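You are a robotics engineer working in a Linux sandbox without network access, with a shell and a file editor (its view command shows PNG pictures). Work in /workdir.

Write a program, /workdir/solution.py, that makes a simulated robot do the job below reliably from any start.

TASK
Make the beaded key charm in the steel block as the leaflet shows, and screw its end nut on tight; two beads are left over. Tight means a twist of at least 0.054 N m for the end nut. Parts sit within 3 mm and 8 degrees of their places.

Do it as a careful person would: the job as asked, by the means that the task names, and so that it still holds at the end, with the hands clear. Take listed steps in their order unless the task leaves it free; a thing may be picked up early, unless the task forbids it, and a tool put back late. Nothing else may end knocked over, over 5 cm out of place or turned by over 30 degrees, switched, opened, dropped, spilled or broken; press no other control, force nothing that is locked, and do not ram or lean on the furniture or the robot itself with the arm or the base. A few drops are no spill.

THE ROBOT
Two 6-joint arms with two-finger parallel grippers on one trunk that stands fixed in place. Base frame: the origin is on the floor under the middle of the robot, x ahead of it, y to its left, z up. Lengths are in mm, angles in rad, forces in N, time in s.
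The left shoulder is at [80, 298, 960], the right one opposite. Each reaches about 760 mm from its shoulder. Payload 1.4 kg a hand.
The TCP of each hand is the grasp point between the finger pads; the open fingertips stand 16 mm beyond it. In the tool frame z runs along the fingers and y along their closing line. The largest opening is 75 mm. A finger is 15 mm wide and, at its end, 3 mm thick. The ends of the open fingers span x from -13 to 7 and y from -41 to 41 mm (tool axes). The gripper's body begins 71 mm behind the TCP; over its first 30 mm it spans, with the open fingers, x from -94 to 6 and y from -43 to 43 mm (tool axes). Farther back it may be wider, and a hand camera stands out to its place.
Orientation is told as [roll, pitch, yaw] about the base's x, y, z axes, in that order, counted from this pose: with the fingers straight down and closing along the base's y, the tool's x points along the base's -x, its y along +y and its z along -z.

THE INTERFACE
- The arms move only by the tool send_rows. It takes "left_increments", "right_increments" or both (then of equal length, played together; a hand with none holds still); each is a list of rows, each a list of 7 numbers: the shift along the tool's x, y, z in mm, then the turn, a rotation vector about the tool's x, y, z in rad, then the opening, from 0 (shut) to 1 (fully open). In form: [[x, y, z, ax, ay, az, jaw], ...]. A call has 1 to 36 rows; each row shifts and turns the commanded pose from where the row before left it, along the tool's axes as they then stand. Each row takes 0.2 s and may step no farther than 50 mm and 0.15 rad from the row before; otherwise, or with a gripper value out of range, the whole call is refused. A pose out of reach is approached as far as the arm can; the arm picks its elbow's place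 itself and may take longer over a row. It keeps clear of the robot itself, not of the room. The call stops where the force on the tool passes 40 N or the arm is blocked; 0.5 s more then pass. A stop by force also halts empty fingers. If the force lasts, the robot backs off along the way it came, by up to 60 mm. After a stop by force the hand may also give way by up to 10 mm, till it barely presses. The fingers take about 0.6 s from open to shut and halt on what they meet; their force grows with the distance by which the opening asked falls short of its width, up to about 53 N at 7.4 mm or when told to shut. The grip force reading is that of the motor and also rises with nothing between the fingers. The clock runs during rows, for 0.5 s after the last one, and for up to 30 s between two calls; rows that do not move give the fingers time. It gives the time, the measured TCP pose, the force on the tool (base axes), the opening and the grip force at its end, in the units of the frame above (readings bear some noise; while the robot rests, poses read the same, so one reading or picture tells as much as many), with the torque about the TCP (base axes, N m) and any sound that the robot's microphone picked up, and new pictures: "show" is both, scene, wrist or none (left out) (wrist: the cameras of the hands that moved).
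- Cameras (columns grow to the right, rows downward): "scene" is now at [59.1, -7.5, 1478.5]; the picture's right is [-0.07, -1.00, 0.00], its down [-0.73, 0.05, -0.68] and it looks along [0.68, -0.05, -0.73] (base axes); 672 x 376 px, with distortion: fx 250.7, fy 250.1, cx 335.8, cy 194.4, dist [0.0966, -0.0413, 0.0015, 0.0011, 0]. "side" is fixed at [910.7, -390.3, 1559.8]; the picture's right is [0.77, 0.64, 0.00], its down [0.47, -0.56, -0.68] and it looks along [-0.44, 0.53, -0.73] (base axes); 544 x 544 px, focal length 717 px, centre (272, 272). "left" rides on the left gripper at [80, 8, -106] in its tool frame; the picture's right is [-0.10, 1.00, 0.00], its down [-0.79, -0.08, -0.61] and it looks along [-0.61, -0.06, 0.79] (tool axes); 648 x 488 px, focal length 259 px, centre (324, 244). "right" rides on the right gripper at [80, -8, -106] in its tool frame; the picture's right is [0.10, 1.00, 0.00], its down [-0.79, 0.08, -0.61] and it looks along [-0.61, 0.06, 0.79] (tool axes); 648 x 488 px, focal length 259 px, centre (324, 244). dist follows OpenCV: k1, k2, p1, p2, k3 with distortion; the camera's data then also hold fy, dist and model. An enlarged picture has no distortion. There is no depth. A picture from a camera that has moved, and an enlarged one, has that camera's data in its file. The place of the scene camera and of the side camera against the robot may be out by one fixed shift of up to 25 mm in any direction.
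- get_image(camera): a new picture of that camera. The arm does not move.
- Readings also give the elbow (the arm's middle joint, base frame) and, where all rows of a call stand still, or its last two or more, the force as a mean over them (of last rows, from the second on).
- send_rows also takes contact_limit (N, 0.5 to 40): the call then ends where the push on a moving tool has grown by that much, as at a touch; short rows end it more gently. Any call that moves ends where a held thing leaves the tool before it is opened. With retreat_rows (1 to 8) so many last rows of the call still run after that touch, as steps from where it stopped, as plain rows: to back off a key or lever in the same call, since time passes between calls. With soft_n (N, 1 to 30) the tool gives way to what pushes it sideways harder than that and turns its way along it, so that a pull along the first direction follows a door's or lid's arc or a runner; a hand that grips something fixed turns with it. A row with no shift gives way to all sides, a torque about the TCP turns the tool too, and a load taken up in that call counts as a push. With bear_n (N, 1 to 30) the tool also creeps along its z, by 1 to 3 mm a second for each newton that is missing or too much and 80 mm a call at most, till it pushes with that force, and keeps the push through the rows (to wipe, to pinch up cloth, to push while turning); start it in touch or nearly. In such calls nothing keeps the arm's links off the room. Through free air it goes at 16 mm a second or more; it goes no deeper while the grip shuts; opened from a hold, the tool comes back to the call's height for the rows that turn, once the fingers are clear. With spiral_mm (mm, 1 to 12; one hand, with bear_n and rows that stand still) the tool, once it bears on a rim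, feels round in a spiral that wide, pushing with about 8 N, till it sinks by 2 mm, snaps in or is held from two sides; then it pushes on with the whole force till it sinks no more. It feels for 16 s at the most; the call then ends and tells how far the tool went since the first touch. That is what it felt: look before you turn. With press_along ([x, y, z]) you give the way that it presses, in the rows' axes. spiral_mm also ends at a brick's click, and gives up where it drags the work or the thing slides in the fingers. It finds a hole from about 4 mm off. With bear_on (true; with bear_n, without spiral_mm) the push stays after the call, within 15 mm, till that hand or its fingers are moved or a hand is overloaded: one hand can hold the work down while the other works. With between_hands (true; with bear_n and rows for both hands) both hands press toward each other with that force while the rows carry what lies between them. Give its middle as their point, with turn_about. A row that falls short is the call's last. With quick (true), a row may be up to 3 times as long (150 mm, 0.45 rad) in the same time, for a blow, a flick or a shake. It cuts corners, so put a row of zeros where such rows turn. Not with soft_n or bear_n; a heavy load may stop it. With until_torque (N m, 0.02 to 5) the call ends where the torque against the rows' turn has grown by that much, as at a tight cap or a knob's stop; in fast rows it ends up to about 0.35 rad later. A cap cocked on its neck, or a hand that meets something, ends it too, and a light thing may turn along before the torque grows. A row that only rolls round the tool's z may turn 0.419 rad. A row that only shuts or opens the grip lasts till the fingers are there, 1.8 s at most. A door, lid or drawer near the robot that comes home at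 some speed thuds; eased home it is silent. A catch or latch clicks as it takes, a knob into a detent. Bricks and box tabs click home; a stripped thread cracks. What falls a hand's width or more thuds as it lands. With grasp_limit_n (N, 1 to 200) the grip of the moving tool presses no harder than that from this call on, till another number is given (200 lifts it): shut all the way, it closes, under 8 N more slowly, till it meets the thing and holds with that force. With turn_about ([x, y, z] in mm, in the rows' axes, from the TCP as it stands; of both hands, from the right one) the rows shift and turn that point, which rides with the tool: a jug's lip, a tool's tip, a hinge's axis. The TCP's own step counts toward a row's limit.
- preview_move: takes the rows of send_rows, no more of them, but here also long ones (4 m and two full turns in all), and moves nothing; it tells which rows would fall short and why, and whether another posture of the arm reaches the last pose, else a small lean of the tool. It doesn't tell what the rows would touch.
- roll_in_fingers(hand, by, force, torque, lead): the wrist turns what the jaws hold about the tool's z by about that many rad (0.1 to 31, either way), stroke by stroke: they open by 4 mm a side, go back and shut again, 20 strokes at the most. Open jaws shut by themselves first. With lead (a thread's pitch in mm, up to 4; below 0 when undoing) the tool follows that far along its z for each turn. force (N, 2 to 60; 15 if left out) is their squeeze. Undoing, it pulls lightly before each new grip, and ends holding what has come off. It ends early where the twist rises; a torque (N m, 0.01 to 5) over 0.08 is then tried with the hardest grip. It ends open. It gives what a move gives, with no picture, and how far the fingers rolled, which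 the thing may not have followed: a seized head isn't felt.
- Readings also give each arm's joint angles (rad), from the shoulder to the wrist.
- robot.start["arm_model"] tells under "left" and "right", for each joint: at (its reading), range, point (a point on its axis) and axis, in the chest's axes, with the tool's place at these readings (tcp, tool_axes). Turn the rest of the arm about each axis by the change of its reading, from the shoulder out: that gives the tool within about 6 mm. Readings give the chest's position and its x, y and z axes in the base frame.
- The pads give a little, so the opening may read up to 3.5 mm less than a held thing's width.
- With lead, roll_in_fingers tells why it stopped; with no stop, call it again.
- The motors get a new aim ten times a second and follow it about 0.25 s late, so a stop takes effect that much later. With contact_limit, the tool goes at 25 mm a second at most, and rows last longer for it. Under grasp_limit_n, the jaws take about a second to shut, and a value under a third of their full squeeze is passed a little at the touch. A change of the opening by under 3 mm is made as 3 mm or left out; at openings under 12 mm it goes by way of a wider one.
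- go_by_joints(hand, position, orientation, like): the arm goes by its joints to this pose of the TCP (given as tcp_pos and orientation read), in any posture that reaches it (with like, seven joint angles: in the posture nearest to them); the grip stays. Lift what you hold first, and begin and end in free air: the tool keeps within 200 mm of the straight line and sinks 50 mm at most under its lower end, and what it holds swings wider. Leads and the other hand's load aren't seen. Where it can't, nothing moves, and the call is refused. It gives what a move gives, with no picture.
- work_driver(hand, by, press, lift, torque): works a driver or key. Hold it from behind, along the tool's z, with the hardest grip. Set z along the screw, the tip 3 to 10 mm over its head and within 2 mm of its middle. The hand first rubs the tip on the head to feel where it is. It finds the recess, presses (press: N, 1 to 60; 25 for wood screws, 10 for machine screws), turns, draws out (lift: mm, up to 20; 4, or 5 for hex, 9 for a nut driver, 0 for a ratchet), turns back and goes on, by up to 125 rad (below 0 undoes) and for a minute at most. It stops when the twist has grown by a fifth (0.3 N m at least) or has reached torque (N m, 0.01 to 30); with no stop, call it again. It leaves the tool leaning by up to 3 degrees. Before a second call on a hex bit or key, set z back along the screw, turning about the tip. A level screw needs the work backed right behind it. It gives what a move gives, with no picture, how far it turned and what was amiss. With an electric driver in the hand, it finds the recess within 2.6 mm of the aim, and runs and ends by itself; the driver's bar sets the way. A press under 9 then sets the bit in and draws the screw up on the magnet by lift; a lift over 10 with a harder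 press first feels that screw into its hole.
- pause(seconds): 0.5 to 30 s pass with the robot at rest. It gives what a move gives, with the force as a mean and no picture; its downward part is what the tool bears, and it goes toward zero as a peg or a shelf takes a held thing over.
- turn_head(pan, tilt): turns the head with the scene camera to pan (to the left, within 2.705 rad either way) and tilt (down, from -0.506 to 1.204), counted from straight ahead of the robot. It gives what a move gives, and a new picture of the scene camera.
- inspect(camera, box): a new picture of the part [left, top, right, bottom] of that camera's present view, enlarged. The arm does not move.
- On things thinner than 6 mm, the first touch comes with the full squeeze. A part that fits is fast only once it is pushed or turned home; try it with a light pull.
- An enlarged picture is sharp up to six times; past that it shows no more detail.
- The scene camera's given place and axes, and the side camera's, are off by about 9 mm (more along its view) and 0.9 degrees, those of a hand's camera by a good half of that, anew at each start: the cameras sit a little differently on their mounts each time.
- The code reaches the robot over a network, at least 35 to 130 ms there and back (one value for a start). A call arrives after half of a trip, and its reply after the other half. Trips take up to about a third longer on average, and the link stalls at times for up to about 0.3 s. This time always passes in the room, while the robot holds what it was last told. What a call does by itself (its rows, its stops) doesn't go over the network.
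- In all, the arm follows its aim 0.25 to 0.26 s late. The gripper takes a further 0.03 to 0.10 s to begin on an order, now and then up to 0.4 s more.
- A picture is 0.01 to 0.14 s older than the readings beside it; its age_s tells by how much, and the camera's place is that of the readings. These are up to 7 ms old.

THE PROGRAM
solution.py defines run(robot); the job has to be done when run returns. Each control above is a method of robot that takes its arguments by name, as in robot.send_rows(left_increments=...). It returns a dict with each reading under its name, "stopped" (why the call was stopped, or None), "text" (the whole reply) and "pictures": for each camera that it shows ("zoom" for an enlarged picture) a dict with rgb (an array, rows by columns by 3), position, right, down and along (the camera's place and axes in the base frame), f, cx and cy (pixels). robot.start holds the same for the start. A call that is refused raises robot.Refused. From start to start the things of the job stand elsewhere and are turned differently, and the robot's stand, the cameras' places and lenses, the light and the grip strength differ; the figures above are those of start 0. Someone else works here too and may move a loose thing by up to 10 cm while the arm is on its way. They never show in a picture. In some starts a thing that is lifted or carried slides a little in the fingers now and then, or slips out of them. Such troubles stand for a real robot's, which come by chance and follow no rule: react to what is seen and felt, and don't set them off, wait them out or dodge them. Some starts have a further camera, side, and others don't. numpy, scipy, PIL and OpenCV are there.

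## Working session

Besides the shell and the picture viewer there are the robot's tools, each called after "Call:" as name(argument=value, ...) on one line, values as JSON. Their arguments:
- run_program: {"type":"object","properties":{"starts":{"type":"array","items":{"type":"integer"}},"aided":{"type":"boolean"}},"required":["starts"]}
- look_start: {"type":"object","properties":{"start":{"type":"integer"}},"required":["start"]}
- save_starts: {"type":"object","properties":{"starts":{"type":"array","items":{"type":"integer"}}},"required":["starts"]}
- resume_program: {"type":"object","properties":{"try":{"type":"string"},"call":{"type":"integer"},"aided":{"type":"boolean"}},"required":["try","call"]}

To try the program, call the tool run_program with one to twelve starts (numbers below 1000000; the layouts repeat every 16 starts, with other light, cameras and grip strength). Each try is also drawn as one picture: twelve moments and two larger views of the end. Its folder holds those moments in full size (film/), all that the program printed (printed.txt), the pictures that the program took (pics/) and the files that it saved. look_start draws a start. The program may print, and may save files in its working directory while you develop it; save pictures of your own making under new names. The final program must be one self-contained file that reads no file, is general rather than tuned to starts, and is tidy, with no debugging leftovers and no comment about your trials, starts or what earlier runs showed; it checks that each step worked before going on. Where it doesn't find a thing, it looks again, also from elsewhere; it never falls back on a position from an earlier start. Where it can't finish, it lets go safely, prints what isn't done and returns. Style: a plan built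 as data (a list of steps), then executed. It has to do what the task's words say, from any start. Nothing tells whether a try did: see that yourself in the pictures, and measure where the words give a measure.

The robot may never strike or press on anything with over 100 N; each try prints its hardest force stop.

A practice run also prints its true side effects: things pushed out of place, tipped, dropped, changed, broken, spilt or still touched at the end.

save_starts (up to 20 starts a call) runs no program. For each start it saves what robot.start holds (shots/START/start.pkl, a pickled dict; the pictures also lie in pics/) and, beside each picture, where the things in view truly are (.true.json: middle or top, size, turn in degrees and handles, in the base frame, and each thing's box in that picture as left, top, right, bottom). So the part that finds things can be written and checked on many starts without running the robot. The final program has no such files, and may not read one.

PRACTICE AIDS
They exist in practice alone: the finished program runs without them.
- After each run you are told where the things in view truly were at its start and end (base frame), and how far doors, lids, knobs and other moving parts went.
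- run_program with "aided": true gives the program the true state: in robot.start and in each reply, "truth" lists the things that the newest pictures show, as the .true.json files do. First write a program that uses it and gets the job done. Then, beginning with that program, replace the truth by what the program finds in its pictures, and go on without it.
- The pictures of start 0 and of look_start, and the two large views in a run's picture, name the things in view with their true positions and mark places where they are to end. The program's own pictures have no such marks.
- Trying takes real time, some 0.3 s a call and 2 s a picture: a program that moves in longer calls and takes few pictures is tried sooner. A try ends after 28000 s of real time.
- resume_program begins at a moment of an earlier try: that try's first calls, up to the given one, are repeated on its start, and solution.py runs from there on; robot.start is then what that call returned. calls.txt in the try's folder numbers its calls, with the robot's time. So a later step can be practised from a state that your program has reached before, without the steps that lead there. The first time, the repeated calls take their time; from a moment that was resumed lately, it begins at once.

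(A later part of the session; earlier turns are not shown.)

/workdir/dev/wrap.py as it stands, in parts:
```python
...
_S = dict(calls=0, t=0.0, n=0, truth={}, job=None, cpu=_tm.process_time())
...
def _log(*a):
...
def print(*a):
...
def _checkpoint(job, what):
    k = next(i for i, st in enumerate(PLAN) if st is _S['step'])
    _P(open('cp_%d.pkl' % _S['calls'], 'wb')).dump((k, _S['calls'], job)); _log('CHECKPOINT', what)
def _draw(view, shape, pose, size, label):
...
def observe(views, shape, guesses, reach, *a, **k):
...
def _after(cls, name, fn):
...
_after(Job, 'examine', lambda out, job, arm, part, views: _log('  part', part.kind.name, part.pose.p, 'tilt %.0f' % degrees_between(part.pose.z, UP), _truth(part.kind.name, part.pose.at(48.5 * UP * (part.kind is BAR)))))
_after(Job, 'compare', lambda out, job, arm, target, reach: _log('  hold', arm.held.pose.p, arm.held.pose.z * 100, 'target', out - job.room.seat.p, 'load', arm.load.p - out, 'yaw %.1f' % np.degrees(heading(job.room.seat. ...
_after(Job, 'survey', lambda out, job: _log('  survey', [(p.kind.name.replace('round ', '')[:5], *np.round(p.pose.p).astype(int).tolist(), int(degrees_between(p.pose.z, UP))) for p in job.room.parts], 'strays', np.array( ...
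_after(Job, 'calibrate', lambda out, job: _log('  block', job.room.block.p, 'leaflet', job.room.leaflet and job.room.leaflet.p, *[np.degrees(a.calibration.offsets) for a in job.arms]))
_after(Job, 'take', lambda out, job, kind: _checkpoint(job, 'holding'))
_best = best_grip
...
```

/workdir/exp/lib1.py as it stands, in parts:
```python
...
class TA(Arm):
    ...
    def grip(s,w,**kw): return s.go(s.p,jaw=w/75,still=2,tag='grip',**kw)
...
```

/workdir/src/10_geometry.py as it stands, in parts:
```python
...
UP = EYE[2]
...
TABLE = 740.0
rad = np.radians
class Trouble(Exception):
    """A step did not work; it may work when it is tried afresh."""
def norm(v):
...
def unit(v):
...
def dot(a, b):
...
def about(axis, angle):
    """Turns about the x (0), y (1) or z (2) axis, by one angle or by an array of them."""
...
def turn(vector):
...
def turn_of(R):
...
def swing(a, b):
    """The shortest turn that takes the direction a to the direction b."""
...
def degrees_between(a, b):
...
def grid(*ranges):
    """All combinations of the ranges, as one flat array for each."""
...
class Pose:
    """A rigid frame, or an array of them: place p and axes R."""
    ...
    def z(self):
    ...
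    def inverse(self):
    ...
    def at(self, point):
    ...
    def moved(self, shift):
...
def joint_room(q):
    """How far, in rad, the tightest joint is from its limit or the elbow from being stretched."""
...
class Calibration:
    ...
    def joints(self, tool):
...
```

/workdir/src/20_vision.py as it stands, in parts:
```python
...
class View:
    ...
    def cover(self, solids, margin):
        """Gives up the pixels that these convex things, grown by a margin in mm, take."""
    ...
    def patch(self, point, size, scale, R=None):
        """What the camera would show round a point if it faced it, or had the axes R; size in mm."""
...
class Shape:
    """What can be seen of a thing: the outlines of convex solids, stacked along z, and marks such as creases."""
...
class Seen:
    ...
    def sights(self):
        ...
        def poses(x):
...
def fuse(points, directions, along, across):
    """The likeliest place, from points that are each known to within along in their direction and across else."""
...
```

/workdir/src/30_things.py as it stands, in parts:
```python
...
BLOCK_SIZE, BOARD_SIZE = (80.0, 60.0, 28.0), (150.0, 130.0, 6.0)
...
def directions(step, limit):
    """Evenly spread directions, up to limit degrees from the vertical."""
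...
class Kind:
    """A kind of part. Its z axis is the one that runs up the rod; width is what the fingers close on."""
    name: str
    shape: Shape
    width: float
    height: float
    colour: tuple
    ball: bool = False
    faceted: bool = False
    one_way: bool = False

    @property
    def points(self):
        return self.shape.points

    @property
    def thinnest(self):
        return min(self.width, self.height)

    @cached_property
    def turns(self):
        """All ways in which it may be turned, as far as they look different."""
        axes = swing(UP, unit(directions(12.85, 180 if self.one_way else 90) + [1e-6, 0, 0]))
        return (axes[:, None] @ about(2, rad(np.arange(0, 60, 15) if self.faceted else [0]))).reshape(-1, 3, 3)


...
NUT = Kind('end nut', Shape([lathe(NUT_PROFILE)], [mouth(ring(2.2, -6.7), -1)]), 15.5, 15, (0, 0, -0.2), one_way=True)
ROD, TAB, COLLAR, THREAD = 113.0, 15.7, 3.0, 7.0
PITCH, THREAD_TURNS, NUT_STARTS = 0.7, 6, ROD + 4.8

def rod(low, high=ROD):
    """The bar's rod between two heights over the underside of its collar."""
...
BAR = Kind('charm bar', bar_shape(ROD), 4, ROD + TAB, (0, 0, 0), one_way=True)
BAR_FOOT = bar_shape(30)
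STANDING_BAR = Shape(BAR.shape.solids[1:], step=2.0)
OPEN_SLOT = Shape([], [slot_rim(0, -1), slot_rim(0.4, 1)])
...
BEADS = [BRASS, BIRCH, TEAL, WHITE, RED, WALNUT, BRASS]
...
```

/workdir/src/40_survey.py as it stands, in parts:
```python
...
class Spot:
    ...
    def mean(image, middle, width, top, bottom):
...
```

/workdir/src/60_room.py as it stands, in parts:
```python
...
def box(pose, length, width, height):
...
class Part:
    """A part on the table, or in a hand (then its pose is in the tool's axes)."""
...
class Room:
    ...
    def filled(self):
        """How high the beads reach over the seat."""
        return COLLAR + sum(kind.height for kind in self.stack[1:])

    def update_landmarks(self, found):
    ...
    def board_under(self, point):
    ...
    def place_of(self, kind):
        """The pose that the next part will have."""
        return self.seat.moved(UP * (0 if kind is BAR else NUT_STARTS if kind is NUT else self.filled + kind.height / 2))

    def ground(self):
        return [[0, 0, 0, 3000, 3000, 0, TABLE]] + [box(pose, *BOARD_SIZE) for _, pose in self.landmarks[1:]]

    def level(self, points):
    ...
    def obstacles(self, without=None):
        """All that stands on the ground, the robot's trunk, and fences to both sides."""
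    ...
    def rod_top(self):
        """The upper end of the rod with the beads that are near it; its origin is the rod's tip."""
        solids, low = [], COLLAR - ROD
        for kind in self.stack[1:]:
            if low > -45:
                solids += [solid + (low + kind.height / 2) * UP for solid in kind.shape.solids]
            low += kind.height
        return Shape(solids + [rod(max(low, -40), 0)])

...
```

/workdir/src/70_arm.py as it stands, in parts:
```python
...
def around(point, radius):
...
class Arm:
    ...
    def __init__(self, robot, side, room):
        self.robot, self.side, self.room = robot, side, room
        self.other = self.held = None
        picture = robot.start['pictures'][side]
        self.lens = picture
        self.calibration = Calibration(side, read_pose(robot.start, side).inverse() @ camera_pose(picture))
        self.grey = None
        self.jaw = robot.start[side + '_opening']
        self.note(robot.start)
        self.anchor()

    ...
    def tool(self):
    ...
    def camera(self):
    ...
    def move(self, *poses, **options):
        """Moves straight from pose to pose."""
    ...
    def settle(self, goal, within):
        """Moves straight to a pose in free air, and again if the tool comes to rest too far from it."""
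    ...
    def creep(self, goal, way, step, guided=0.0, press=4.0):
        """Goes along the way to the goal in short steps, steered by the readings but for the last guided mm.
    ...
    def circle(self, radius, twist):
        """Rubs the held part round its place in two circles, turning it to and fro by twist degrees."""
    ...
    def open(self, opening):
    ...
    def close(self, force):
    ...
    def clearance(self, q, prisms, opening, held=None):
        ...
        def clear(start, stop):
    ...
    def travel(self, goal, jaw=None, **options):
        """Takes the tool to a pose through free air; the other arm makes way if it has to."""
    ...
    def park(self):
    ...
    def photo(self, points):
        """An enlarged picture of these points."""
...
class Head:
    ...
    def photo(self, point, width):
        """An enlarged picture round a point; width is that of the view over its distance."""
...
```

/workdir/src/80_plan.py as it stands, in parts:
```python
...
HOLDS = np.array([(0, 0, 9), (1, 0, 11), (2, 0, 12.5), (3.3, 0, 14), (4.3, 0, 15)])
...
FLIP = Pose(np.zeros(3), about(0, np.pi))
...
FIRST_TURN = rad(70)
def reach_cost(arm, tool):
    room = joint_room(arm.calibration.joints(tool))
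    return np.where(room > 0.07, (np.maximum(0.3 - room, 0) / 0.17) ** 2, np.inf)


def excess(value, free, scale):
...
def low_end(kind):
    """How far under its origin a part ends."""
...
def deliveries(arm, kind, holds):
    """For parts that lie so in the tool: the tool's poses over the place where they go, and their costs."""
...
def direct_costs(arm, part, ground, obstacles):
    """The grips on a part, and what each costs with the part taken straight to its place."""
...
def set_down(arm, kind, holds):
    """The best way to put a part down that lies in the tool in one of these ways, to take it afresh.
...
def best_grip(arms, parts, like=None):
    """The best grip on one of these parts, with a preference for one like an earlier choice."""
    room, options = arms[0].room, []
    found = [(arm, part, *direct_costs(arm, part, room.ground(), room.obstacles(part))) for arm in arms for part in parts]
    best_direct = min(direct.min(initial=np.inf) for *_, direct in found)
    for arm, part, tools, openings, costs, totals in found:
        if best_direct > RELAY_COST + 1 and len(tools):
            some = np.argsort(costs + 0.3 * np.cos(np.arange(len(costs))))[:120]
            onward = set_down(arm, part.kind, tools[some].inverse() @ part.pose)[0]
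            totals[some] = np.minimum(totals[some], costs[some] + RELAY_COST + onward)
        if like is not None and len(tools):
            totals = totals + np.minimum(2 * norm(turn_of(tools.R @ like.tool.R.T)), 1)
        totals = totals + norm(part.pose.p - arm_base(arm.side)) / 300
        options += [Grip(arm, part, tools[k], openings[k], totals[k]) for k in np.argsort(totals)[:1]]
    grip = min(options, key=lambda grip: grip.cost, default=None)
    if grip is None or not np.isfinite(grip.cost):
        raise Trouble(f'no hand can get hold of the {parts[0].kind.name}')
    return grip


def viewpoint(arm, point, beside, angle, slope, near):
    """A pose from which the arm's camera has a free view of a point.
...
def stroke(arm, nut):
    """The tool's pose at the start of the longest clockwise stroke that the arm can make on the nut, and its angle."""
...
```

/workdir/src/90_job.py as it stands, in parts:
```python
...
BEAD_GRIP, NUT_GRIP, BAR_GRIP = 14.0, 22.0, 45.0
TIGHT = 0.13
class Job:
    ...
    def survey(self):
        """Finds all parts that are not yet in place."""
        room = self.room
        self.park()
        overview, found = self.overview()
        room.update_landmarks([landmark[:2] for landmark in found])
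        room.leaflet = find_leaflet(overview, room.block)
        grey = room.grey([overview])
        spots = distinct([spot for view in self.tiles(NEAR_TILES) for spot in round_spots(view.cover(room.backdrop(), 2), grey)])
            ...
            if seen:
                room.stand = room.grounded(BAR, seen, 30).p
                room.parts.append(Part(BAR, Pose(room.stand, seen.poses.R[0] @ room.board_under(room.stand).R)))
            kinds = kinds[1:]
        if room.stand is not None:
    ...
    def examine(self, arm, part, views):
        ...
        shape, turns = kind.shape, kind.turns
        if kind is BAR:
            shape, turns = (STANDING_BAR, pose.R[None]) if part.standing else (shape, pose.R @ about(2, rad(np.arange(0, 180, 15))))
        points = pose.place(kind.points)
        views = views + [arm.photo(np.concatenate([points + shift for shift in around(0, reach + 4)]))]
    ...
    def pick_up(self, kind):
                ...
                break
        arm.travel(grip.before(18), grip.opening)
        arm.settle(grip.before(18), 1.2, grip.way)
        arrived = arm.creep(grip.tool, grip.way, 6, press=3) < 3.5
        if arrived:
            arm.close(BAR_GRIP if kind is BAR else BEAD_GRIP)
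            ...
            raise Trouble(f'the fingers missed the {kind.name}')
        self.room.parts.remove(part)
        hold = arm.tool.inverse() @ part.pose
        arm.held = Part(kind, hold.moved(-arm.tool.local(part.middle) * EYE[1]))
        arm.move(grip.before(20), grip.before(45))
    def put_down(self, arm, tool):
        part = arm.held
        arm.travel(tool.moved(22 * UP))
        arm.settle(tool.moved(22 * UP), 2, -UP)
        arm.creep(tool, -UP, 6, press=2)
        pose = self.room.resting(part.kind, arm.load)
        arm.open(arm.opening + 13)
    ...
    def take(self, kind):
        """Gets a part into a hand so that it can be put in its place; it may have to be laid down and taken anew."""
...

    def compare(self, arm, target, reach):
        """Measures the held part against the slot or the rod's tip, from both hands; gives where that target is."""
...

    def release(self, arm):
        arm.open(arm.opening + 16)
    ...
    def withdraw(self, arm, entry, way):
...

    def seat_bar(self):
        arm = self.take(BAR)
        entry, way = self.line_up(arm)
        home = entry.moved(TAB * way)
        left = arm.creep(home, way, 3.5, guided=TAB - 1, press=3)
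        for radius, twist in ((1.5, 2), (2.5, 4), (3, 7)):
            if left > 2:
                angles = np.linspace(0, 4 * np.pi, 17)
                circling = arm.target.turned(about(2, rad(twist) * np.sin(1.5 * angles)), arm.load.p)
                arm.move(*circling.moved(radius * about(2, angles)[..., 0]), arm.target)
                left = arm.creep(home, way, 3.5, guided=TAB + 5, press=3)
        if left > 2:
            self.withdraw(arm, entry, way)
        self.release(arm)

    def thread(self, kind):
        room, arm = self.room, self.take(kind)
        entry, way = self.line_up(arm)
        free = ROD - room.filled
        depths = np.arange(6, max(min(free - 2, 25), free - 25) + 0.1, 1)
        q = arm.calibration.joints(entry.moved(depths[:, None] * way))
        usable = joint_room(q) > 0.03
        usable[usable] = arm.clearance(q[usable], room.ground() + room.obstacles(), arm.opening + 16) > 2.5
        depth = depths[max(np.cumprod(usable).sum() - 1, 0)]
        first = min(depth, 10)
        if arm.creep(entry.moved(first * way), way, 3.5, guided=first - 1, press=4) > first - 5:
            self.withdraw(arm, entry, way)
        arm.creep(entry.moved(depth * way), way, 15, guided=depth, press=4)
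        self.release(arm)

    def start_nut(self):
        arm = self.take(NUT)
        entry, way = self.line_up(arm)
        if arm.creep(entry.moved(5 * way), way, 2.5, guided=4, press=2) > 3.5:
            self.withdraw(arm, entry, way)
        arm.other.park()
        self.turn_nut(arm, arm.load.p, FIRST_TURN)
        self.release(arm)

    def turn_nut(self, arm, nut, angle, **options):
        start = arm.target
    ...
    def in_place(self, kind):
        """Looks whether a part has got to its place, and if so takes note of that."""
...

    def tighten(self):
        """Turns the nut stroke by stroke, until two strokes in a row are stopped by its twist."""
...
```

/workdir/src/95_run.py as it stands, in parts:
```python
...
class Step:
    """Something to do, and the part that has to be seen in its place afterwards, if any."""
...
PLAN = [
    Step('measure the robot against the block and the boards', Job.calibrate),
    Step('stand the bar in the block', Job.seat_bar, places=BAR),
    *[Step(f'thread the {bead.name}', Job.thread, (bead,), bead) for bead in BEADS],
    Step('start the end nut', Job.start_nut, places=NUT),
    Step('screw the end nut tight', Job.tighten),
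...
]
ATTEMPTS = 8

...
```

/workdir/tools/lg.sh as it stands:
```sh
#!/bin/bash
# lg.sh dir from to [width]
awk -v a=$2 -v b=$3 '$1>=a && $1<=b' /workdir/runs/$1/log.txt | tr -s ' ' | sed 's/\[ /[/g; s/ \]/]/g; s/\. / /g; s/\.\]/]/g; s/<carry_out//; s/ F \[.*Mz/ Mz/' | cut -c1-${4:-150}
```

```bash
cd /workdir; python - <<'E'
p='/workdir/src/90_job.py'; s=open(p).read()

s=s.replace('''        if kind is BAR:
            shape, turns = (STANDING_BAR, pose.R[None]) if part.standing else (shape, pose.R @ about(2, rad(np.arange(0, 180, 15))))
''','''        if part.standing:
            shape, turns = STANDING_BAR, swing(pose.z, directions(2, 6)) @ pose.R
        elif kind is BAR:
            yaw, spin = grid(rad([-3, 0, 3]), rad(np.arange(0, 180, 15)))
            turns = about(2, yaw) @ pose.R @ about(2, spin)
''')
s=s.replace('''                room.parts.append(Part(BAR, Pose(room.stand, seen.poses.R[0] @ room.board_under(room.stand).R)))
''','''                room.parts.append(Part(BAR, Pose(room.stand, room.board_under(room.stand).R)))
''')
s=s.replace('''        arm.travel(grip.before(18), grip.opening)
        arm.settle(grip.before(18), 1.2, grip.way)
        arrived = arm.creep(grip.tool, grip.way, 6, press=3) < 3.5
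''','''        arm.travel(grip.before(26), grip.opening)
        arm.settle(grip.before(16), 1.8)
        arrived = arm.creep(grip.tool, grip.way, 6) < 3
''')
s=s.replace('''        self.room.parts.remove(part)
''','''        self.room.parts.remove(part)
        self.offered = False
''')
s=s.replace('''        arm.travel(tool.moved(22 * UP))
        arm.settle(tool.moved(22 * UP), 2, -UP)
        arm.creep(tool, -UP, 6, press=2)
''','''        arm.travel(tool.moved(22 * UP))
        arm.creep(tool, -UP, 7)
''')
a=s.index('    def compare('); b=s.index('    def release(')
s=s[:a]+'''    def find_held(self, arm, views, reach):
        """Corrects how the part lies in the fingers. Gives by how much each of both hands' views shows it elsewhere."""
        kind, load = arm.held.kind, arm.load
        tilts = np.arange(-20, 21, 5) if kind is BAR else np.arange(-180, 180, 15) if kind is NUT else np.arange(-60, 61, 15)
        spins = np.arange(-84, 90, 7) if kind is BAR else np.arange(0, 60, 15) if kind.faceted else [0]
        tilt, spin = grid(rad(tilts), rad(spins))
        guesses = load.turned(turn(tilt[:, None] * arm.tool.R[:, 1]), arm.tool.at(HOLDS[1])) @ Pose(np.zeros(3), about(2, spin))
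        seen = observe(views, BAR_FOOT if kind is BAR else kind.shape, guesses, reach, 0.08, 3)
        if seen.quality.min() < 0.2:
            raise Trouble(f'the {kind.name} is not made out from both hands')
        centre = fuse(seen.poses.p, seen.sights, [4, 6], [0.2, 1.5])
        unmoved = kind.ball and degrees_between(load.z, seen.poses.z[0]) < 14
        arm.held.pose = arm.tool.inverse() @ Pose(centre, load.R if unmoved else seen.poses.R[0])
        for view, pose in zip(views, seen.poses):
            view.cover([pose.place(kind.points)], 0.5)
        return seen.poses.p - centre

    def find_target(self, view, guess, reach, hidden):
        """Where a view shows the slot or, once the bar stands, the rod's tip, which may be hidden in a part."""
        room = self.room
        ribbed = room.stack and not hidden and ROD - room.filled > 2 * THREAD
        tip = find_thread(view, guess, reach) if ribbed else guess
        if tip is not None:
            shape = room.rod_top() if room.stack else OPEN_SLOT
            axes = swing(UP, unit(tip - room.seat.p)) if room.stack else room.seat.R
            seen = observe([view], shape, Pose(tip[None], axes), 1 if ribbed else reach, 0.02, 1)
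            right = unit(np.cross(seen.sights[0], UP))
            if seen.quality[0] > 0.2:
                return tip + right * dot(seen.poses.p[0] - tip, right) if ribbed else seen.poses.p[0]
        raise Trouble(f'the {"rod" if room.stack else "slot"} is not made out from both hands')

    def compare(self, arm, target, reach, hidden=False):
        """Measures the held part against the slot or the rod's tip, from both hands; gives where that target is."""
        points = np.concatenate([around(arm.load.p, 14 + reach), around(target, 10 + reach), around(target - 30 * UP, 14)])
        views = [arm.photo(points), arm.other.photo(points)]
        offsets = self.find_held(arm, views, max(reach, 6))
        found = np.array([self.find_target(view, target + offset, reach, hidden) for view, offset in zip(views, offsets)])
        place, heights = triangulate(found - offsets, unit(found - [view.pose.p for view in views]))
        if np.ptp(heights) > 3 and not hidden:
            raise Trouble(f'the hands do not agree on the place for the {arm.held.kind.name}')
        return np.r_[place, heights.mean()]

    def line_up(self, arm):
        """Holds the part just over its place. Gives the tool's pose at which it begins to go in, and the way in."""
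        kind, seat, observer = arm.held.kind, self.room.seat, arm.other
        tools, costs = deliveries(arm, kind, arm.held.pose[None])
        over = tools[0, costs[0].argmin()]
        if (over @ arm.held.pose).z[2] < 0:
            arm.held.pose = arm.held.pose @ FLIP
        arm.travel(over.moved(6 * UP))
        target = seat.p + ROD * UP * (kind is not BAR)
        observer.travel(viewpoint(observer, target, unit(target - arm.camera.p), *((80, 33) if kind is BAR else (128, 14)), observer.q))
        for reach in (12, 6, 6, 6, 6):
            target = self.compare(arm, target, reach)
            way = -UP if kind is BAR else unit(seat.p - target)
            axes = swing(arm.load.z, -way) @ arm.load.R
            if kind is BAR:
                axes = seat.R @ about(2, np.pi * (dot(axes[:, 0], seat.R[:, 0]) < 0))
            entry = Pose(target - low_end(kind) * way, axes) @ arm.held.pose.inverse()
            off, askew = entry.p - arm.tool.p, norm(turn_of(entry.R @ arm.tool.R.T))
            if askew > rad(40):
                raise Trouble(f'the {kind.name} lies wrongly in the fingers')
            if norm(np.cross(off, way)) < 3 and dot(off, way) < 14 and askew < rad(4):
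                self.offered = True
                return entry, way
            arm.settle(entry.moved(-8 * way), 1.8)
        raise Trouble(f'the {kind.name} cannot be lined up')

    def on_rod(self, arm, entry, way):
        """Looks whether the rod runs into the held part, which has gone from its entry along the way."""
        tip = (entry @ arm.held.pose).p + low_end(arm.held.kind) * way
        tip = tip + np.cross(way, np.cross(arm.load.p - tip, way))
        try:
            return norm(np.cross(self.compare(arm, tip, 3, hidden=True) - arm.load.p, way)) < 2.2
        except Trouble:
            return False

'''+s[b:]
a=s.index('    def seat_bar('); b=s.index('    def turn_nut(')
s=s[:a]+'''    def seat_bar(self):
        arm = self.take(BAR)
        entry, way = self.line_up(arm)
        home = entry.moved((TAB + 1) * way)
        left = arm.creep(home, way, 3.5, guided=TAB)
        for radius, twist in ((1.5, 2), (2.5, 4), (3, 7)):
            if left > 3.5:
                arm.circle(radius, twist)
                left = arm.creep(home, way, 3.5, guided=2 * TAB)
        if left > 3.5:
            self.withdraw(arm, entry, way)
        self.release(arm)

    def thread(self, kind):
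        room, arm = self.room, self.take(kind)
        entry, way = self.line_up(arm)
        free = ROD - room.filled
        depths = np.arange(6, max(min(free - 4, 25), free - 25) + 0.1, 1)
        q = arm.calibration.joints(entry.moved(depths[:, None] * way))
        usable = joint_room(q) > 0.03
        usable[usable] = arm.clearance(q[usable], room.ground() + room.obstacles(), arm.opening + 16) > 2.5
        depth = depths[max(np.cumprod(usable).sum() - 1, 0)]
        first = min(depth, 11)
        if arm.creep(entry.moved(first * way), way, 3.5, guided=first) > 2.5 or not self.on_rod(arm, entry, way):
            self.withdraw(arm, entry, way)
        arm.creep(entry.moved(depth * way), way, 15, guided=depth)
        self.release(arm)

    def start_nut(self):
        arm = self.take(NUT)
        entry, way = self.line_up(arm)
        if arm.creep(entry.moved(5 * way), way, 2.5, guided=5, press=3) > 3.5 or not self.on_rod(arm, entry, way):
            self.withdraw(arm, entry, way)
        arm.other.park()
        self.turn_nut(arm, arm.load.p, FIRST_TURN)
        self.release(arm)

'''+s[b:]
a=s.index('    def tighten(')
s=s[:a]+'''    def find_nut(self, arm):
        """Where a hand's camera shows the nut, and how far the nut still has to sink."""
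        room, pose = self.room, self.room.place_of(NUT)
        view = arm.photo(around(pose.p - 8 * UP, 36))
        beads = observe([view], room.rod_top(), room.seat.moved(ROD * UP[None]), 9, 0.02, 1)
        nut = observe([view], NUT.shape, beads.poses.moved(NUT_ENDS * UP + THREAD_TURNS * PITCH / 2 * UP), 4, 0.03, 1)
        if min(*beads.quality, *nut.quality) < 0.2:
            raise Trouble('the nut is not seen on the rod')
        rise = np.diff([sight[2] / norm(sight[:2]) for sight in (*beads.sights, *nut.sights)])[0]
        return nut.poses.p[0], rise * norm((pose.p - view.pose.p)[:2]) - NUT_ENDS

    def tighten(self):
        """Turns the nut stroke by stroke, until two strokes in a row are stopped by its twist, and sees that it is down."""
        place = self.room.place_of(NUT).p
        arm, start, angle = max(((arm, *stroke(arm, place)) for arm in self.arms), key=lambda option: option[2])
        if angle < rad(30):
            raise Trouble('no hand can turn the nut')
        arm.other.park()
        arm.travel(start.moved(-40 * start.z), 32)
        nut, to_sink = self.find_nut(arm)
        start = start.moved(nut - place)
        turned, stops = 0.0, 0
        while stops < 2:
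            if turned > 2 * np.pi * (THREAD_TURNS + 2):
                raise Trouble('the nut does not get tight')
            arm.settle(start.moved(-min(turned / (2 * np.pi) * PITCH, max(to_sink, 0)) * UP), 1.6)
            arm.close(NUT_GRIP)
            if abs(arm.opening - NUT.width) > 3.5:
                raise Trouble('the fingers missed the nut')
            before = arm.tool
            reply = self.turn_nut(arm, nut, angle, until_torque=TIGHT)
            done = -turn_of(arm.tool.R @ before.R.T)[2]
            turned += done
            stops = stops + 1 if reply['stopped'] else 0
            arm.open(32)
            self.turn_nut(arm, nut, -done)
        arm.move(start.moved(-40 * start.z))
        if self.find_nut(arm)[1] > 1.5:
            raise Trouble('the nut is not yet down')

    # ------------------------------------------------------------------ after trouble

    def regroup(self):
        """Makes the next attempt begin with free fingers and a new survey, and go about it from other poses."""
        self.surveyed = False
        for arm in self.arms:
            if not arm.parked:
                arm.failures.append(arm.tool)
            if arm.jaw == 0 and not arm.held:
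                arm.open(arm.opening + 16)

    def let_go(self):
        """Lays down what is held and takes the hands away."""
        arm = self.holder
        if arm:
            _, (tool,) = set_down(arm, arm.held.kind, arm.held.pose[None])
            if tool is None:
                raise Trouble(f'there is no place to lay the {arm.held.kind.name} down')
            self.put_down(arm, tool)
        self.park()
'''
open(p,'w').write(s)

p='/workdir/src/30_things.py'; s=open(p).read()
s=s.replace("PITCH, THREAD_TURNS, NUT_STARTS = 0.7, 6, ROD + 4.8","PITCH, THREAD_TURNS, NUT_ENDS = 0.7, 6, 0.7")
open(p,'w').write(s)
p='/workdir/src/60_room.py'; s=open(p).read()
s=s.replace('''        return self.seat.moved(UP * (0 if kind is BAR else NUT_STARTS if kind is NUT else self.filled + kind.height / 2))
''','''        height = ROD + NUT_ENDS + THREAD_TURNS * PITCH if kind is NUT else self.filled + kind.height / 2
        return self.seat.moved(UP * height * (kind is not BAR))
''')
s=s.replace('''    def ground(self):
        return [[0, 0, 0, 3000, 3000, 0, TABLE]] + [box(pose, *BOARD_SIZE) for _, pose in self.landmarks[1:]]
''','''    def ground(self, margin=0.0):
        """The table and the boards, these made wider by a margin."""
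        size = np.add(BOARD_SIZE, [2 * margin, 2 * margin, 0])
        return [[0, 0, 0, 3000, 3000, 0, TABLE]] + [box(pose, *size) for _, pose in self.landmarks[1:]]
''')
s=s.replace('''        return COLLAR + sum(kind.height for kind in self.stack[1:])
''','''        return COLLAR + sum(kind.height for kind in self.beads)
''')
s=s.replace('''    @property
    def filled(self):''','''    @property
    def beads(self):
        return self.stack[1:len(BEADS) + 1]

    @property
    def filled(self):''')
s=s.replace("        for kind in self.stack[1:]:\n            if low > -45","        for kind in self.beads:\n            if low > -45")
s=s.replace("return Shape(solids + [rod(max(low, -40), 0)])","return Shape(solids + [rod(max(low, -40), 0)] * (NUT not in self.stack))")
open(p,'w').write(s)

p='/workdir/src/70_arm.py'; s=open(p).read()
s=s.replace("        self.other = self.held = None\n","        self.other = self.held = None\n        self.failures = []\n")
open(p,'w').write(s)

p='/workdir/src/80_plan.py'; s=open(p).read()
s=s.replace('''    room = joint_room(arm.calibration.joints(tool))
    return np.where(room > 0.07, (np.maximum(0.3 - room, 0) / 0.17) ** 2, np.inf)
''','''    """What speaks against a pose of the tool: joints near their limits, and poses nearby where something went wrong."""
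    room = joint_room(arm.calibration.joints(tool))
    again = sum(np.exp(-(norm(tool.p - failed.p) / 90) ** 2 - ((tool.R - failed.R) ** 2).sum((-1, -2)) / 0.3) for failed in arm.failures)
    return np.where(room > 0.07, excess(-room, -0.3, 0.17) + again, np.inf)
''')
s=s.replace("direct_costs(arm, part, room.ground(), room.obstacles(part))","direct_costs(arm, part, room.ground(2.5), room.obstacles(part))")
open(p,'w').write(s)

p='/workdir/src/95_run.py'; s=open(p).read()
a=s.index('ATTEMPTS = 8')
s=s[:a]+'''GIVE_UP = Step('let go', Job.let_go)
ATTEMPTS = 8


def carry_out(job, step):
    """Tries a step until it is seen to have worked; gives whether it did."""
    for arm in job.arms:
        arm.failures.clear()
    for attempt in range(ATTEMPTS):
        try:
            if attempt:
                job.regroup()
            if attempt and step.places and job.in_place(step.places):
                return True
            step.action(job, *step.arguments)
            if not step.places or job.in_place(step.places):
                return True
            raise Trouble(f'the {step.places.name} is not seen in its place')
        except Trouble as trouble:
            print(f'{step.name}: {trouble}')
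    return False


def run(robot):
    job = Job(robot)
    for done, step in enumerate(PLAN):
        if not carry_out(job, step):
            carry_out(job, GIVE_UP)
            print('Not done:', '; '.join(step.name for step in PLAN[done:]))
            return
    print('The charm is made and its nut is tight.')
'''
open(p,'w').write(s)

p='/workdir/dev/wrap.py'; s=open(p).read()
s=s.replace("lambda out, job, arm, target, reach: _log('  hold'","lambda out, job, arm, target, reach, hidden=False: _log('  hold'")
s=s.replace("_after(Job, 'take',","""_after(Job, 'find_nut', lambda out, job, arm: _log('  nut', out[0] - job.room.place_of(NUT).p, 'to sink %.1f' % out[1]))
_after(Job, 'on_rod', lambda out, job, *a: _log('  on_rod', out))
_tri = triangulate
def triangulate(*a):
    out = _tri(*a); _log('  heights', out[1]); return out
_thread = find_thread
def find_thread(view, tip, reach):
    out = _thread(view, tip, reach)
    if out is None:
        _log('  NO THREAD'); _os.makedirs('obs', exist_ok=True); _S['n'] += 1
        _Im.fromarray(_draw(view.patch(tip, 50, 6), Shape([rod(-20, 0)]), Pose(tip), 260, '%d nothread' % _S['calls'])).save('obs/%03d_%d_nothread_0.jpg' % (_S['calls'], _S['n']))
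    return out
_after(Job, 'take',""")
s=s.replace("k = next(i for i, st in enumerate(PLAN) if st is _S['step'])","k = next((i for i, st in enumerate(PLAN) if st is _S['step']), -1)")
open(p,'w').write(s)
E
tools/mk.sh && python dev/plan_test.py 2 4 12 3 | cut -c1-900
```

```text
2 cha/3 r c1.9 l48 z43 o17 >70,45(0.0) 0.1s | bra/0 l c2.8 l37 z14 o29 >-64,37(0.0) 0.2s | bir/0 l c1.6 l45 z11 o34 >-60,45(0.0) 0.2s | tea/49 r c2.0 l3 z12 o36 >60,52(0.0) 0.0s | whi/0 l c2.7 l37 z14 o38 >-65,37(0.0) 0.2s | red/180 l c2.0 l38 z11 o32 >-68,38(0.0) 0.1s | wal/0 l c1.5 l45 z9 o29 >-69,45(0.0) 0.2s | bra/51 r c3.1 l2 z14 o29 >60,52(0.0) 0.0s | end/180 r c7.1 l45 z12 o29 >64,-135(inf) 1.8s
   stroke [((119.99999999999999), (50.0), (30.00000000000017)), ((115.0), (50.0), (90.0000000000001))]
4 incomplete 'slotted steel block'
12 incomplete 'slotted steel block'
3 cha/3 r c1.6 l48 z43 o17 >70,45(0.0) 0.3s | bra/0 r c2.3 l30 z14 o29 >67,30(0.0) 0.3s | bir/0 l c1.4 l30 z11 o34 >-68,30(0.0) 0.2s | tea/0 r c1.4 l30 z11 o36 >63,30(0.0) 0.2s | whi/23 l c3.0 l52 z14 o38 >-60,30(0.0) 0.2s | red/0 l c1.8 l37 z11 o32 >-64,37(0.0) 0.2s | wal/90 l c2.2 l-23 z11 o29 >-60,67(0.8) 0.0s | bra/0 l c2.6 l30 z14 o29 >-67,30(0.0) 0.2s | end/180 r c6.9 l45 z12 o29 >30,-135(inf) 1.9s
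   stroke [((130.0), (42.0), (25.000000000000174)), ((130.0), (42.0), (100.00000000000009))]
```

Call:
run_program(starts=[2,3,12,5], aided=true)

```text
start 2: the program ran to its end; ended at 773 s after 588 calls; force stops 0; side effects: none; picture: runs/026_start2/film.png
truly, at the start (base frame, mm): charm bar middle [574.0, -121.0, 810.0], turned -93.0 degrees; brass spacer bead middle [564.0, 202.0, 751.0], turned 44.0 degrees; round birch bead middle [468.0, 222.0, 755.0], turned -80.0 degrees; teal faceted bead middle [460.0, -133.0, 750.0], turned 18.0 degrees; white disc bead middle [507.0, 171.0, 751.0], turned -135.0 degrees; round red bead middle [596.0, 263.0, 748.0], turned 94.0 degrees; walnut barrel bead middle [472.0, 251.0, 756.0], turned -81.0 degrees; brass spacer bead middle [489.0, -238.0, 748.0], turned -36.0 degrees; end nut middle [547.0, -260.0, 747.0], turned -8.0 degrees; bead board middle [509.0, 204.0, 743.0], turned -81.0 degrees; round blue bead middle [552.0, 158.0, 754.0], turned -81.0 degrees; slotted steel block middle [562.0, 18.0, 754.0], turned -90.0 degrees; yellow faceted bead middle [507.0, -160.0, 753.0], turned -93.0 degrees; bar board middle [537.0, -160.0, 748.0], turned -93.0 degrees
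truly, at the end (base frame, mm): charm bar middle [562.0, 18.0, 817.0], turned -90.0 degrees; brass spacer bead middle [562.0, 18.0, 776.0], turned -26.0 degrees; round birch bead middle [562.0, 17.0, 790.0], turned 172.0 degrees; teal faceted bead middle [562.0, 18.0, 807.0], turned 180.0 degrees; white disc bead middle [562.0, 18.0, 821.0], turned -104.0 degrees; round red bead middle [562.0, 18.0, 835.0], turned 39.0 degrees; walnut barrel bead middle [562.0, 18.0, 852.0], turned -63.0 degrees; brass spacer bead middle [562.0, 18.0, 867.0], turned 134.0 degrees; end nut middle [426.0, -131.0, 747.0], turned 44.0 degrees; bead board middle [509.0, 204.0, 743.0], turned -81.0 degrees
[180] thread the teal faceted bead: the teal faceted bead does not go in its place
[291] thread the walnut barrel bead: the walnut barrel bead is not made out from both hands
[307] thread the walnut barrel bead: the walnut barrel bead does not go in its place
[311] thread the walnut barrel bead: the walnut barrel bead is not made out from both hands
[400] start the end nut: the end nut is not where it was seen
[427] start the end nut: the fingers missed the end nut
[446] start the end nut: the fingers missed the end nut
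[466] start the end nut: the fingers missed the end nut
[498] start the end nut: the end nut is not where it was seen
[524] start the end nut: the fingers missed the end nut
[544] start the end nut: the end nut has slipped from the fingers
[587] start the end nut: the fingers missed the end nut
[588] Not done: start the end nut; screw the end nut tight; take the hands away

start 3: the program ran to its end; ended at 790 s after 609 calls; force stops 0; side effects: none; picture: runs/026_start3/film.png
truly, at the start (base frame, mm): charm bar middle [477.0, -172.0, 810.0], turned -90.0 degrees; brass spacer bead middle [467.0, 157.0, 751.0], turned -163.0 degrees; round birch bead middle [362.0, 172.0, 749.0], turned 108.0 degrees; teal faceted bead middle [361.0, -179.0, 748.0], turned 47.0 degrees; white disc bead middle [400.0, 66.0, 749.0], turned -178.0 degrees; round red bead middle [529.0, 234.0, 748.0], turned -146.0 degrees; walnut barrel bead middle [393.0, 246.0, 748.0], turned -178.0 degrees; brass spacer bead middle [378.0, -258.0, 751.0], turned 113.0 degrees; end nut middle [472.0, -311.0, 747.0], turned -70.0 degrees; yellow faceted bead middle [412.0, -214.0, 753.0], turned -90.0 degrees; bar board middle [442.0, -212.0, 748.0], turned -90.0 degrees; slotted steel block middle [462.0, -32.0, 754.0], turned -90.0 degrees; round blue bead middle [478.0, 96.0, 754.0], turned -90.0 degrees; bead board middle [442.0, 148.0, 743.0], turned -90.0 degrees; leaflet middle [664.0, -58.0, 873.0], turned -85.0 degrees
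truly, at the end (base frame, mm): charm bar middle [462.0, -32.0, 817.0], turned -90.0 degrees; brass spacer bead middle [462.0, -32.0, 867.0], turned -143.0 degrees; round birch bead middle [462.0, -32.0, 790.0], turned 28.0 degrees; teal faceted bead middle [462.0, -32.0, 807.0], turned 120.0 degrees; white disc bead middle [462.0, -32.0, 821.0], turned -157.0 degrees; round red bead middle [462.0, -33.0, 835.0], turned -85.0 degrees; walnut barrel bead middle [462.0, -32.0, 852.0], turned 30.0 degrees; brass spacer bead middle [462.0, -32.0, 776.0], turned 66.0 degrees; end nut middle [327.0, -91.0, 747.0], turned 60.0 degrees; yellow faceted bead middle [412.0, -215.0, 753.0], turned -90.0 degrees; bar board middle [442.0, -213.0, 748.0], turned -90.0 degrees; bead board middle [443.0, 148.0, 743.0], turned -90.0 degrees
[231] thread the round red bead: the round red bead does not go in its place
[363] start the end nut: the end nut lies wrongly in the fingers
[407] start the end nut: the end nut does not go in its place
[412] start the end nut: the end nut lies wrongly in the fingers
[440] start the end nut: the fingers missed the end nut
[529] start the end nut: the end nut cannot be brought upright
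[549] start the end nut: the fingers missed the end nut
[585] start the end nut: the fingers missed the end nut
[608] start the end nut: the fingers missed the end nut
[609] Not done: start the end nut; screw the end nut tight; take the hands away

start 12: the program ran to its end; ended at 826 s after 559 calls; force stops 0; side effects: none; picture: runs/026_start12/film.png
truly, at the start (base frame, mm): charm bar middle [527.0, -72.0, 810.0], turned -90.0 degrees; brass spacer bead middle [543.0, 230.0, 751.0], turned -128.0 degrees; round birch bead middle [469.0, 240.0, 755.0], turned -81.0 degrees; teal faceted bead middle [409.0, -96.0, 750.0], turned -84.0 degrees; white disc bead middle [487.0, 167.0, 749.0], turned -48.0 degrees; round red bead middle [585.0, 300.0, 748.0], turned 165.0 degrees; walnut barrel bead middle [487.0, 336.0, 750.0], turned 161.0 degrees; brass spacer bead middle [417.0, -173.0, 748.0], turned 93.0 degrees; end nut middle [572.0, -196.0, 747.0], turned -70.0 degrees; yellow faceted bead middle [462.0, -114.0, 753.0], turned -90.0 degrees; bar board middle [492.0, -112.0, 748.0], turned -90.0 degrees; bead board middle [492.0, 248.0, 743.0], turned -90.0 degrees
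truly, at the end (base frame, mm): charm bar middle [512.0, 68.0, 817.0], turned -89.0 degrees; brass spacer bead middle [512.0, 68.0, 776.0], turned 93.0 degrees; round birch bead middle [512.0, 68.0, 790.0], turned 153.0 degrees; teal faceted bead middle [511.0, 68.0, 807.0], turned -89.0 degrees; white disc bead middle [511.0, 68.0, 821.0], turned -29.0 degrees; round red bead middle [511.0, 68.0, 835.0], turned 96.0 degrees; walnut barrel bead middle [511.0, 68.0, 852.0], turned 3.0 degrees; brass spacer bead middle [512.0, 68.0, 867.0], turned -93.0 degrees; end nut middle [512.0, 68.0, 881.0], turned -95.0 degrees; bead board middle [492.0, 248.0, 743.0], turned -90.0 degrees; round blue bead middle [528.0, 196.0, 754.0], turned -90.0 degrees
[283] thread the brass spacer bead: the fingers missed the brass spacer bead
[303] thread the brass spacer bead: the fingers missed the brass spacer bead
[322] thread the brass spacer bead: the fingers missed the brass spacer bead
[376] thread the brass spacer bead: the brass spacer bead does not go in its place
[410] start the end nut: the end nut is not where it was seen
[559] The charm is made and its nut is tight.

start 5: the program ran to its end; ended at 927 s after 592 calls; force stops 0; side effects: none; picture: runs/026_start5/film.png
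truly, at the start (base frame, mm): charm bar middle [527.0, -72.0, 810.0], turned -90.0 degrees; brass spacer bead middle [563.0, 250.0, 748.0], turned 119.0 degrees; round birch bead middle [509.0, 246.0, 755.0], turned 7.0 degrees; teal faceted bead middle [462.0, -60.0, 754.0], turned -90.0 degrees; white disc bead middle [458.0, 178.0, 751.0], turned -105.0 degrees; round red bead middle [562.0, 352.0, 748.0], turned 34.0 degrees; walnut barrel bead middle [485.0, 334.0, 750.0], turned 91.0 degrees; brass spacer bead middle [415.0, -149.0, 745.0], turned 95.0 degrees; end nut middle [410.0, -59.0, 747.0], turned 104.0 degrees; yellow faceted bead middle [462.0, -114.0, 753.0], turned -90.0 degrees; bead board middle [492.0, 248.0, 743.0], turned -90.0 degrees; bar board middle [492.0, -112.0, 748.0], turned -90.0 degrees
truly, at the end (base frame, mm): charm bar middle [512.0, 68.0, 817.0], turned -88.0 degrees; brass spacer bead middle [512.0, 68.0, 867.0], turned 10.0 degrees; round birch bead middle [512.0, 68.0, 790.0], turned -143.0 degrees; teal faceted bead middle [513.0, 68.0, 807.0], turned -107.0 degrees; white disc bead middle [512.0, 68.0, 821.0], turned -84.0 degrees; round red bead middle [512.0, 68.0, 835.0], turned -150.0 degrees; walnut barrel bead middle [512.0, 68.0, 852.0], turned -39.0 degrees; brass spacer bead middle [512.0, 68.0, 776.0], turned 147.0 degrees; end nut middle [512.0, 68.0, 881.0], turned -6.0 degrees; bead board middle [492.0, 248.0, 743.0], turned -90.0 degrees; round blue bead middle [528.0, 196.0, 754.0], turned -90.0 degrees
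[338] start the end nut: the fingers missed the end nut
[351] start the end nut: the end nut is not where it was seen
[378] start the end nut: the fingers missed the end nut
[428] start the end nut: the end nut is not where it was seen
[447] start the end nut: the end nut is not where it was seen
[592] The charm is made and its nut is tight.
```

```bash
cd /workdir; tools/lg.sh 026_start2 396 470 175 | grep -v "colour\|park\|CHECK\|travel" | cut -c1-170; python tools/ob.py 026_start2 396 590 6
```

```text
 396 518 r put_down<take 1 at [432.8 -309 808.1] yl -90 -30 lag [0 0.4 -0.5] [-0.2 0.1 0.2] o 28.4 0 Mz -0.06
 396 518 grip right end nut cost 2.6 yl 90 -29 hold [2 0 12.5] [-92.4 0 -38.3] open 29 cpu 0.1
 398 523 obs examine q [47] shift [2.3 -0.9 1.8] z [-6.8 99.2 10.3]
 398 523 part end nut [437.7 -297.3 748.4] tilt 84 TRUE [-5.7 2.3 -1.4] tilt 90 yaw -180.0
 398 523 grip right end nut cost 2.0 yl 94 -24 hold [1 0 11] [-86.6 0 -50] open 29 cpu 0.1
 400 526 obs examine q [47 19] shift [-0.8 -0.7 1.4] [-0.3 1.1 1] z [-5.8 99.4 9.4]
 400 526 PRINT start the end nut: the end nut is not where it was seen
 409 535 survey [('blue ', 559, 157, 755, 0), ('yello', 512, -164, 753, 0)] strays []
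 416 535 survey [('end n', 432, -298, 749, 49), ('blue ', 559, 157, 755, 0), ('yello', 512, -164, 754, 0)] strays []
 416 535 grip right end nut cost 5.4 yl 35 50 hold [1 0 11] [0 0 -100] open 29 cpu 1.4
 418 548 obs examine q [60] shift [4.9 -0 -0] z [0.5 100 -1.9]
 418 548 part end nut [437.7 -297.7 748.1] tilt 91 TRUE [-5.7 2.7 -1.1] tilt 90 yaw -180.0
 418 548 grip right end nut cost 4.5 yl 90 -31 hold [2 0 12.5] [-86.6 0 -50] open 29 cpu 0.1
 420 552 obs examine q [61 46] shift [-0.5 0.1 0.5] [-1.6 -0.3 1.1] z [-0.9 100 1]
 420 552 part end nut [436.1 -297.9 748.7] tilt 89 TRUE [-4.1 2.9 -1.7] tilt 90 yaw -180.0
 420 552 grip right end nut cost 3.3 yl 91 -29 hold [1 0 11] [-86.6 0 -50] open 29 cpu 0.1
 422 555 r settle<pick_up 1 at [435 -291.7 773.2] yl 91 -30 lag [1.1 -0 0.6] [0.2 -0.2 -0.1] o 28.4 0 Mz -0.05
 423 556 r creep<pick_up 1 at [437.1 -291.4 768] yl 89 -29 lag [-1 -0.3 -0.2] [0.1 0.4 0] o 28.4 0 Mz -0.03
 424 556 r creep<pick_up 1 at [436.5 -291.3 762.4] yl 91 -30 lag [-0.5 -0.3 -0.6] [0.1 0 -0.3] o 28.4 0 Mz -0.03
 425 557 r creep<pick_up 1 at [436.6 -291.8 762.4] yl 90 -29 lag [-0.6 0.2 -5.2] [-0 0.1 -0.1] o 28.4 0 Mz 0.01
 426 558 r open<pick_up<take 0 at [436.6 -291.8 762.5] yl 90 -30 lag [-0.6 0.2 -5.3] [0.1 0.1 -0.1] o 28.4 1 Mz 0.02
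 427 560 r pick_up<take 1 at [437.9 -291.2 804.5] yl 89 -29 lag [-1.8 -0.5 -1.7] [-0.2 0.5 -0.1] o 28.4 0 Mz 0.00
 427 560 PRINT start the end nut: the fingers missed the end nut
 435 563 survey [('end n', 432, -298, 749, 49), ('blue ', 559, 157, 755, 0), ('yello', 512, -164, 753, 0)] strays []
 435 563 grip right end nut cost 5.4 yl 34 50 hold [1 0 11] [0 0 -100] open 29 cpu 0.9
 437 572 obs examine q [58] shift [4.9 -0 0] z [0.5 100 -1.7]
 437 572 part end nut [437.8 -297.7 748.2] tilt 91 TRUE [-5.8 2.7 -1.2] tilt 90 yaw -180.0
 437 572 grip right end nut cost 6.2 yl 90 -31 hold [2 0 12.5] [-86.6 0 -50] open 29 cpu 0.1
 439 577 obs examine q [59 49] shift [-0.7 0.1 0.7] [-1.8 -0.3 1.7] z [-0.8 100 1.1]
 439 577 part end nut [436 -298 748.9] tilt 89 TRUE [-4 3 -1.9] tilt 90 yaw -180.0
 439 577 grip right end nut cost 5.1 yl 90 -29 hold [1 -0 11] [-86.6 0 -50] open 29 cpu 0.1
 441 579 r settle<pick_up 1 at [435.3 -291.8 774.1] yl 92 -30 lag [0.7 0.1 -0.1] [0.2 -0.4 0.1] o 28.4 0 Mz 0.00
 442 580 r creep<pick_up 1 at [436.7 -292.3 768.3] yl 90 -29 lag [-0.8 0.6 -0.2] [-0.3 0.1 -0.3] o 28.4 0 Mz -0.02
 443 581 r creep<pick_up 1 at [435.2 -291.7 762.4] yl 91 -30 lag [0.7 0 -0.4] [0.3 -0.1 0.2] o 28.4 1 Mz -0.02
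 444 582 r creep<pick_up 1 at [436.2 -291.7 761.7] yl 91 -30 lag [-0.3 0 -4.1] [0.3 -0.1 -0.1] o 28.4 1 Mz -0.02
 445 583 r open<pick_up<take 0 at [436 -291.8 762.1] yl 91 -30 lag [-0.1 0.1 -4.5] [0.2 -0.1 -0.1] o 28.4 0 Mz -0.08
 446 584 r pick_up<take 1 at [436.4 -290.9 802.2] yl 90 -30 lag [-0.4 -0.8 0.8] [0.1 0.2 -0.1] o 28.4 0 Mz 0.05
 446 584 PRINT start the end nut: the fingers missed the end nut
 454 588 survey [('end n', 432, -297, 749, 49), ('blue ', 559, 157, 754, 0), ('yello', 512, -164, 754, 0)] strays []
 454 588 grip right end nut cost 5.4 yl 16 34 hold [1 -0 11] [25.9 0 -96.6] open 29 cpu 0.9
 456 596 obs examine q [45] shift [4.8 -0.6 0.7] z [10.7 97.5 -19.4]
 456 596 part end nut [437.7 -298.1 748.5] tilt 101 TRUE [-5.7 3.1 -1.5] tilt 90 yaw -180.0
 456 596 grip right end nut cost 6.6 yl -96 -4 hold [-0 0 9] [96.6 -0 25.9] open 29 cpu 2.1
 458 602 obs examine q [41 50] shift [0 0.1 -0.1] [-0.2 0.3 2] z [2.4 98.7 -15.6]
 458 602 part end nut [437.5 -298.5 748.6] tilt 99 TRUE [-5.5 3.5 -1.6] tilt 90 yaw -180.0
 458 602 grip right end nut cost 5.8 yl -91 -6 hold [0 0 9] [96.6 -0 25.9] open 29 cpu 1.8
 460 607 r settle<pick_up 1 at [437.8 -298.7 773.7] yl -91 -6 lag [-0.4 -0.7 -0.1] [0 -0.1 0] o 28.4 0 Mz 0.01
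 461 607 r creep<pick_up 1 at [437.9 -298.5 768.1] yl -91 -6 lag [-0.4 -1 -0.5] [0 0.1 -0] o 28.4 0 Mz -0.03
 462 608 r creep<pick_up 1 at [436.7 -298.7 761.5] yl -92 -6 lag [0.7 -0.7 0.1] [-0 -0.1 0.1] o 28.4 0 Mz -0.01
 463 609 r creep<pick_up 1 at [437.5 -299.4 761.6] yl -91 -6 lag [-0.1 -0 -3.9] [-0.1 -0.1 -0.2] o 28.4 0 Mz -0.09
 464 610 r creep<pick_up 1 at [437.3 -299.2 761.1] yl -91 -6 lag [0.1 -0.2 -7.4] [-0.1 -0.1 -0.2] o 28.1 0 Mz -0.07
 465 611 r open<pick_up<take 0 at [437.3 -299.1 761.2] yl -91 -6 lag [0.1 -0.3 -7.5] [-0.1 -0.1 -0.2] o 28.4 0 Mz -0.03
 466 612 r pick_up<take 1 at [439.2 -301.1 803.4] yl -91 -6 lag [-1.7 1.7 -0.9] [0.1 0.7 0.2] o 28.4 0 Mz 0.02
 466 612 PRINT start the end nut: the fingers missed the end nut
```

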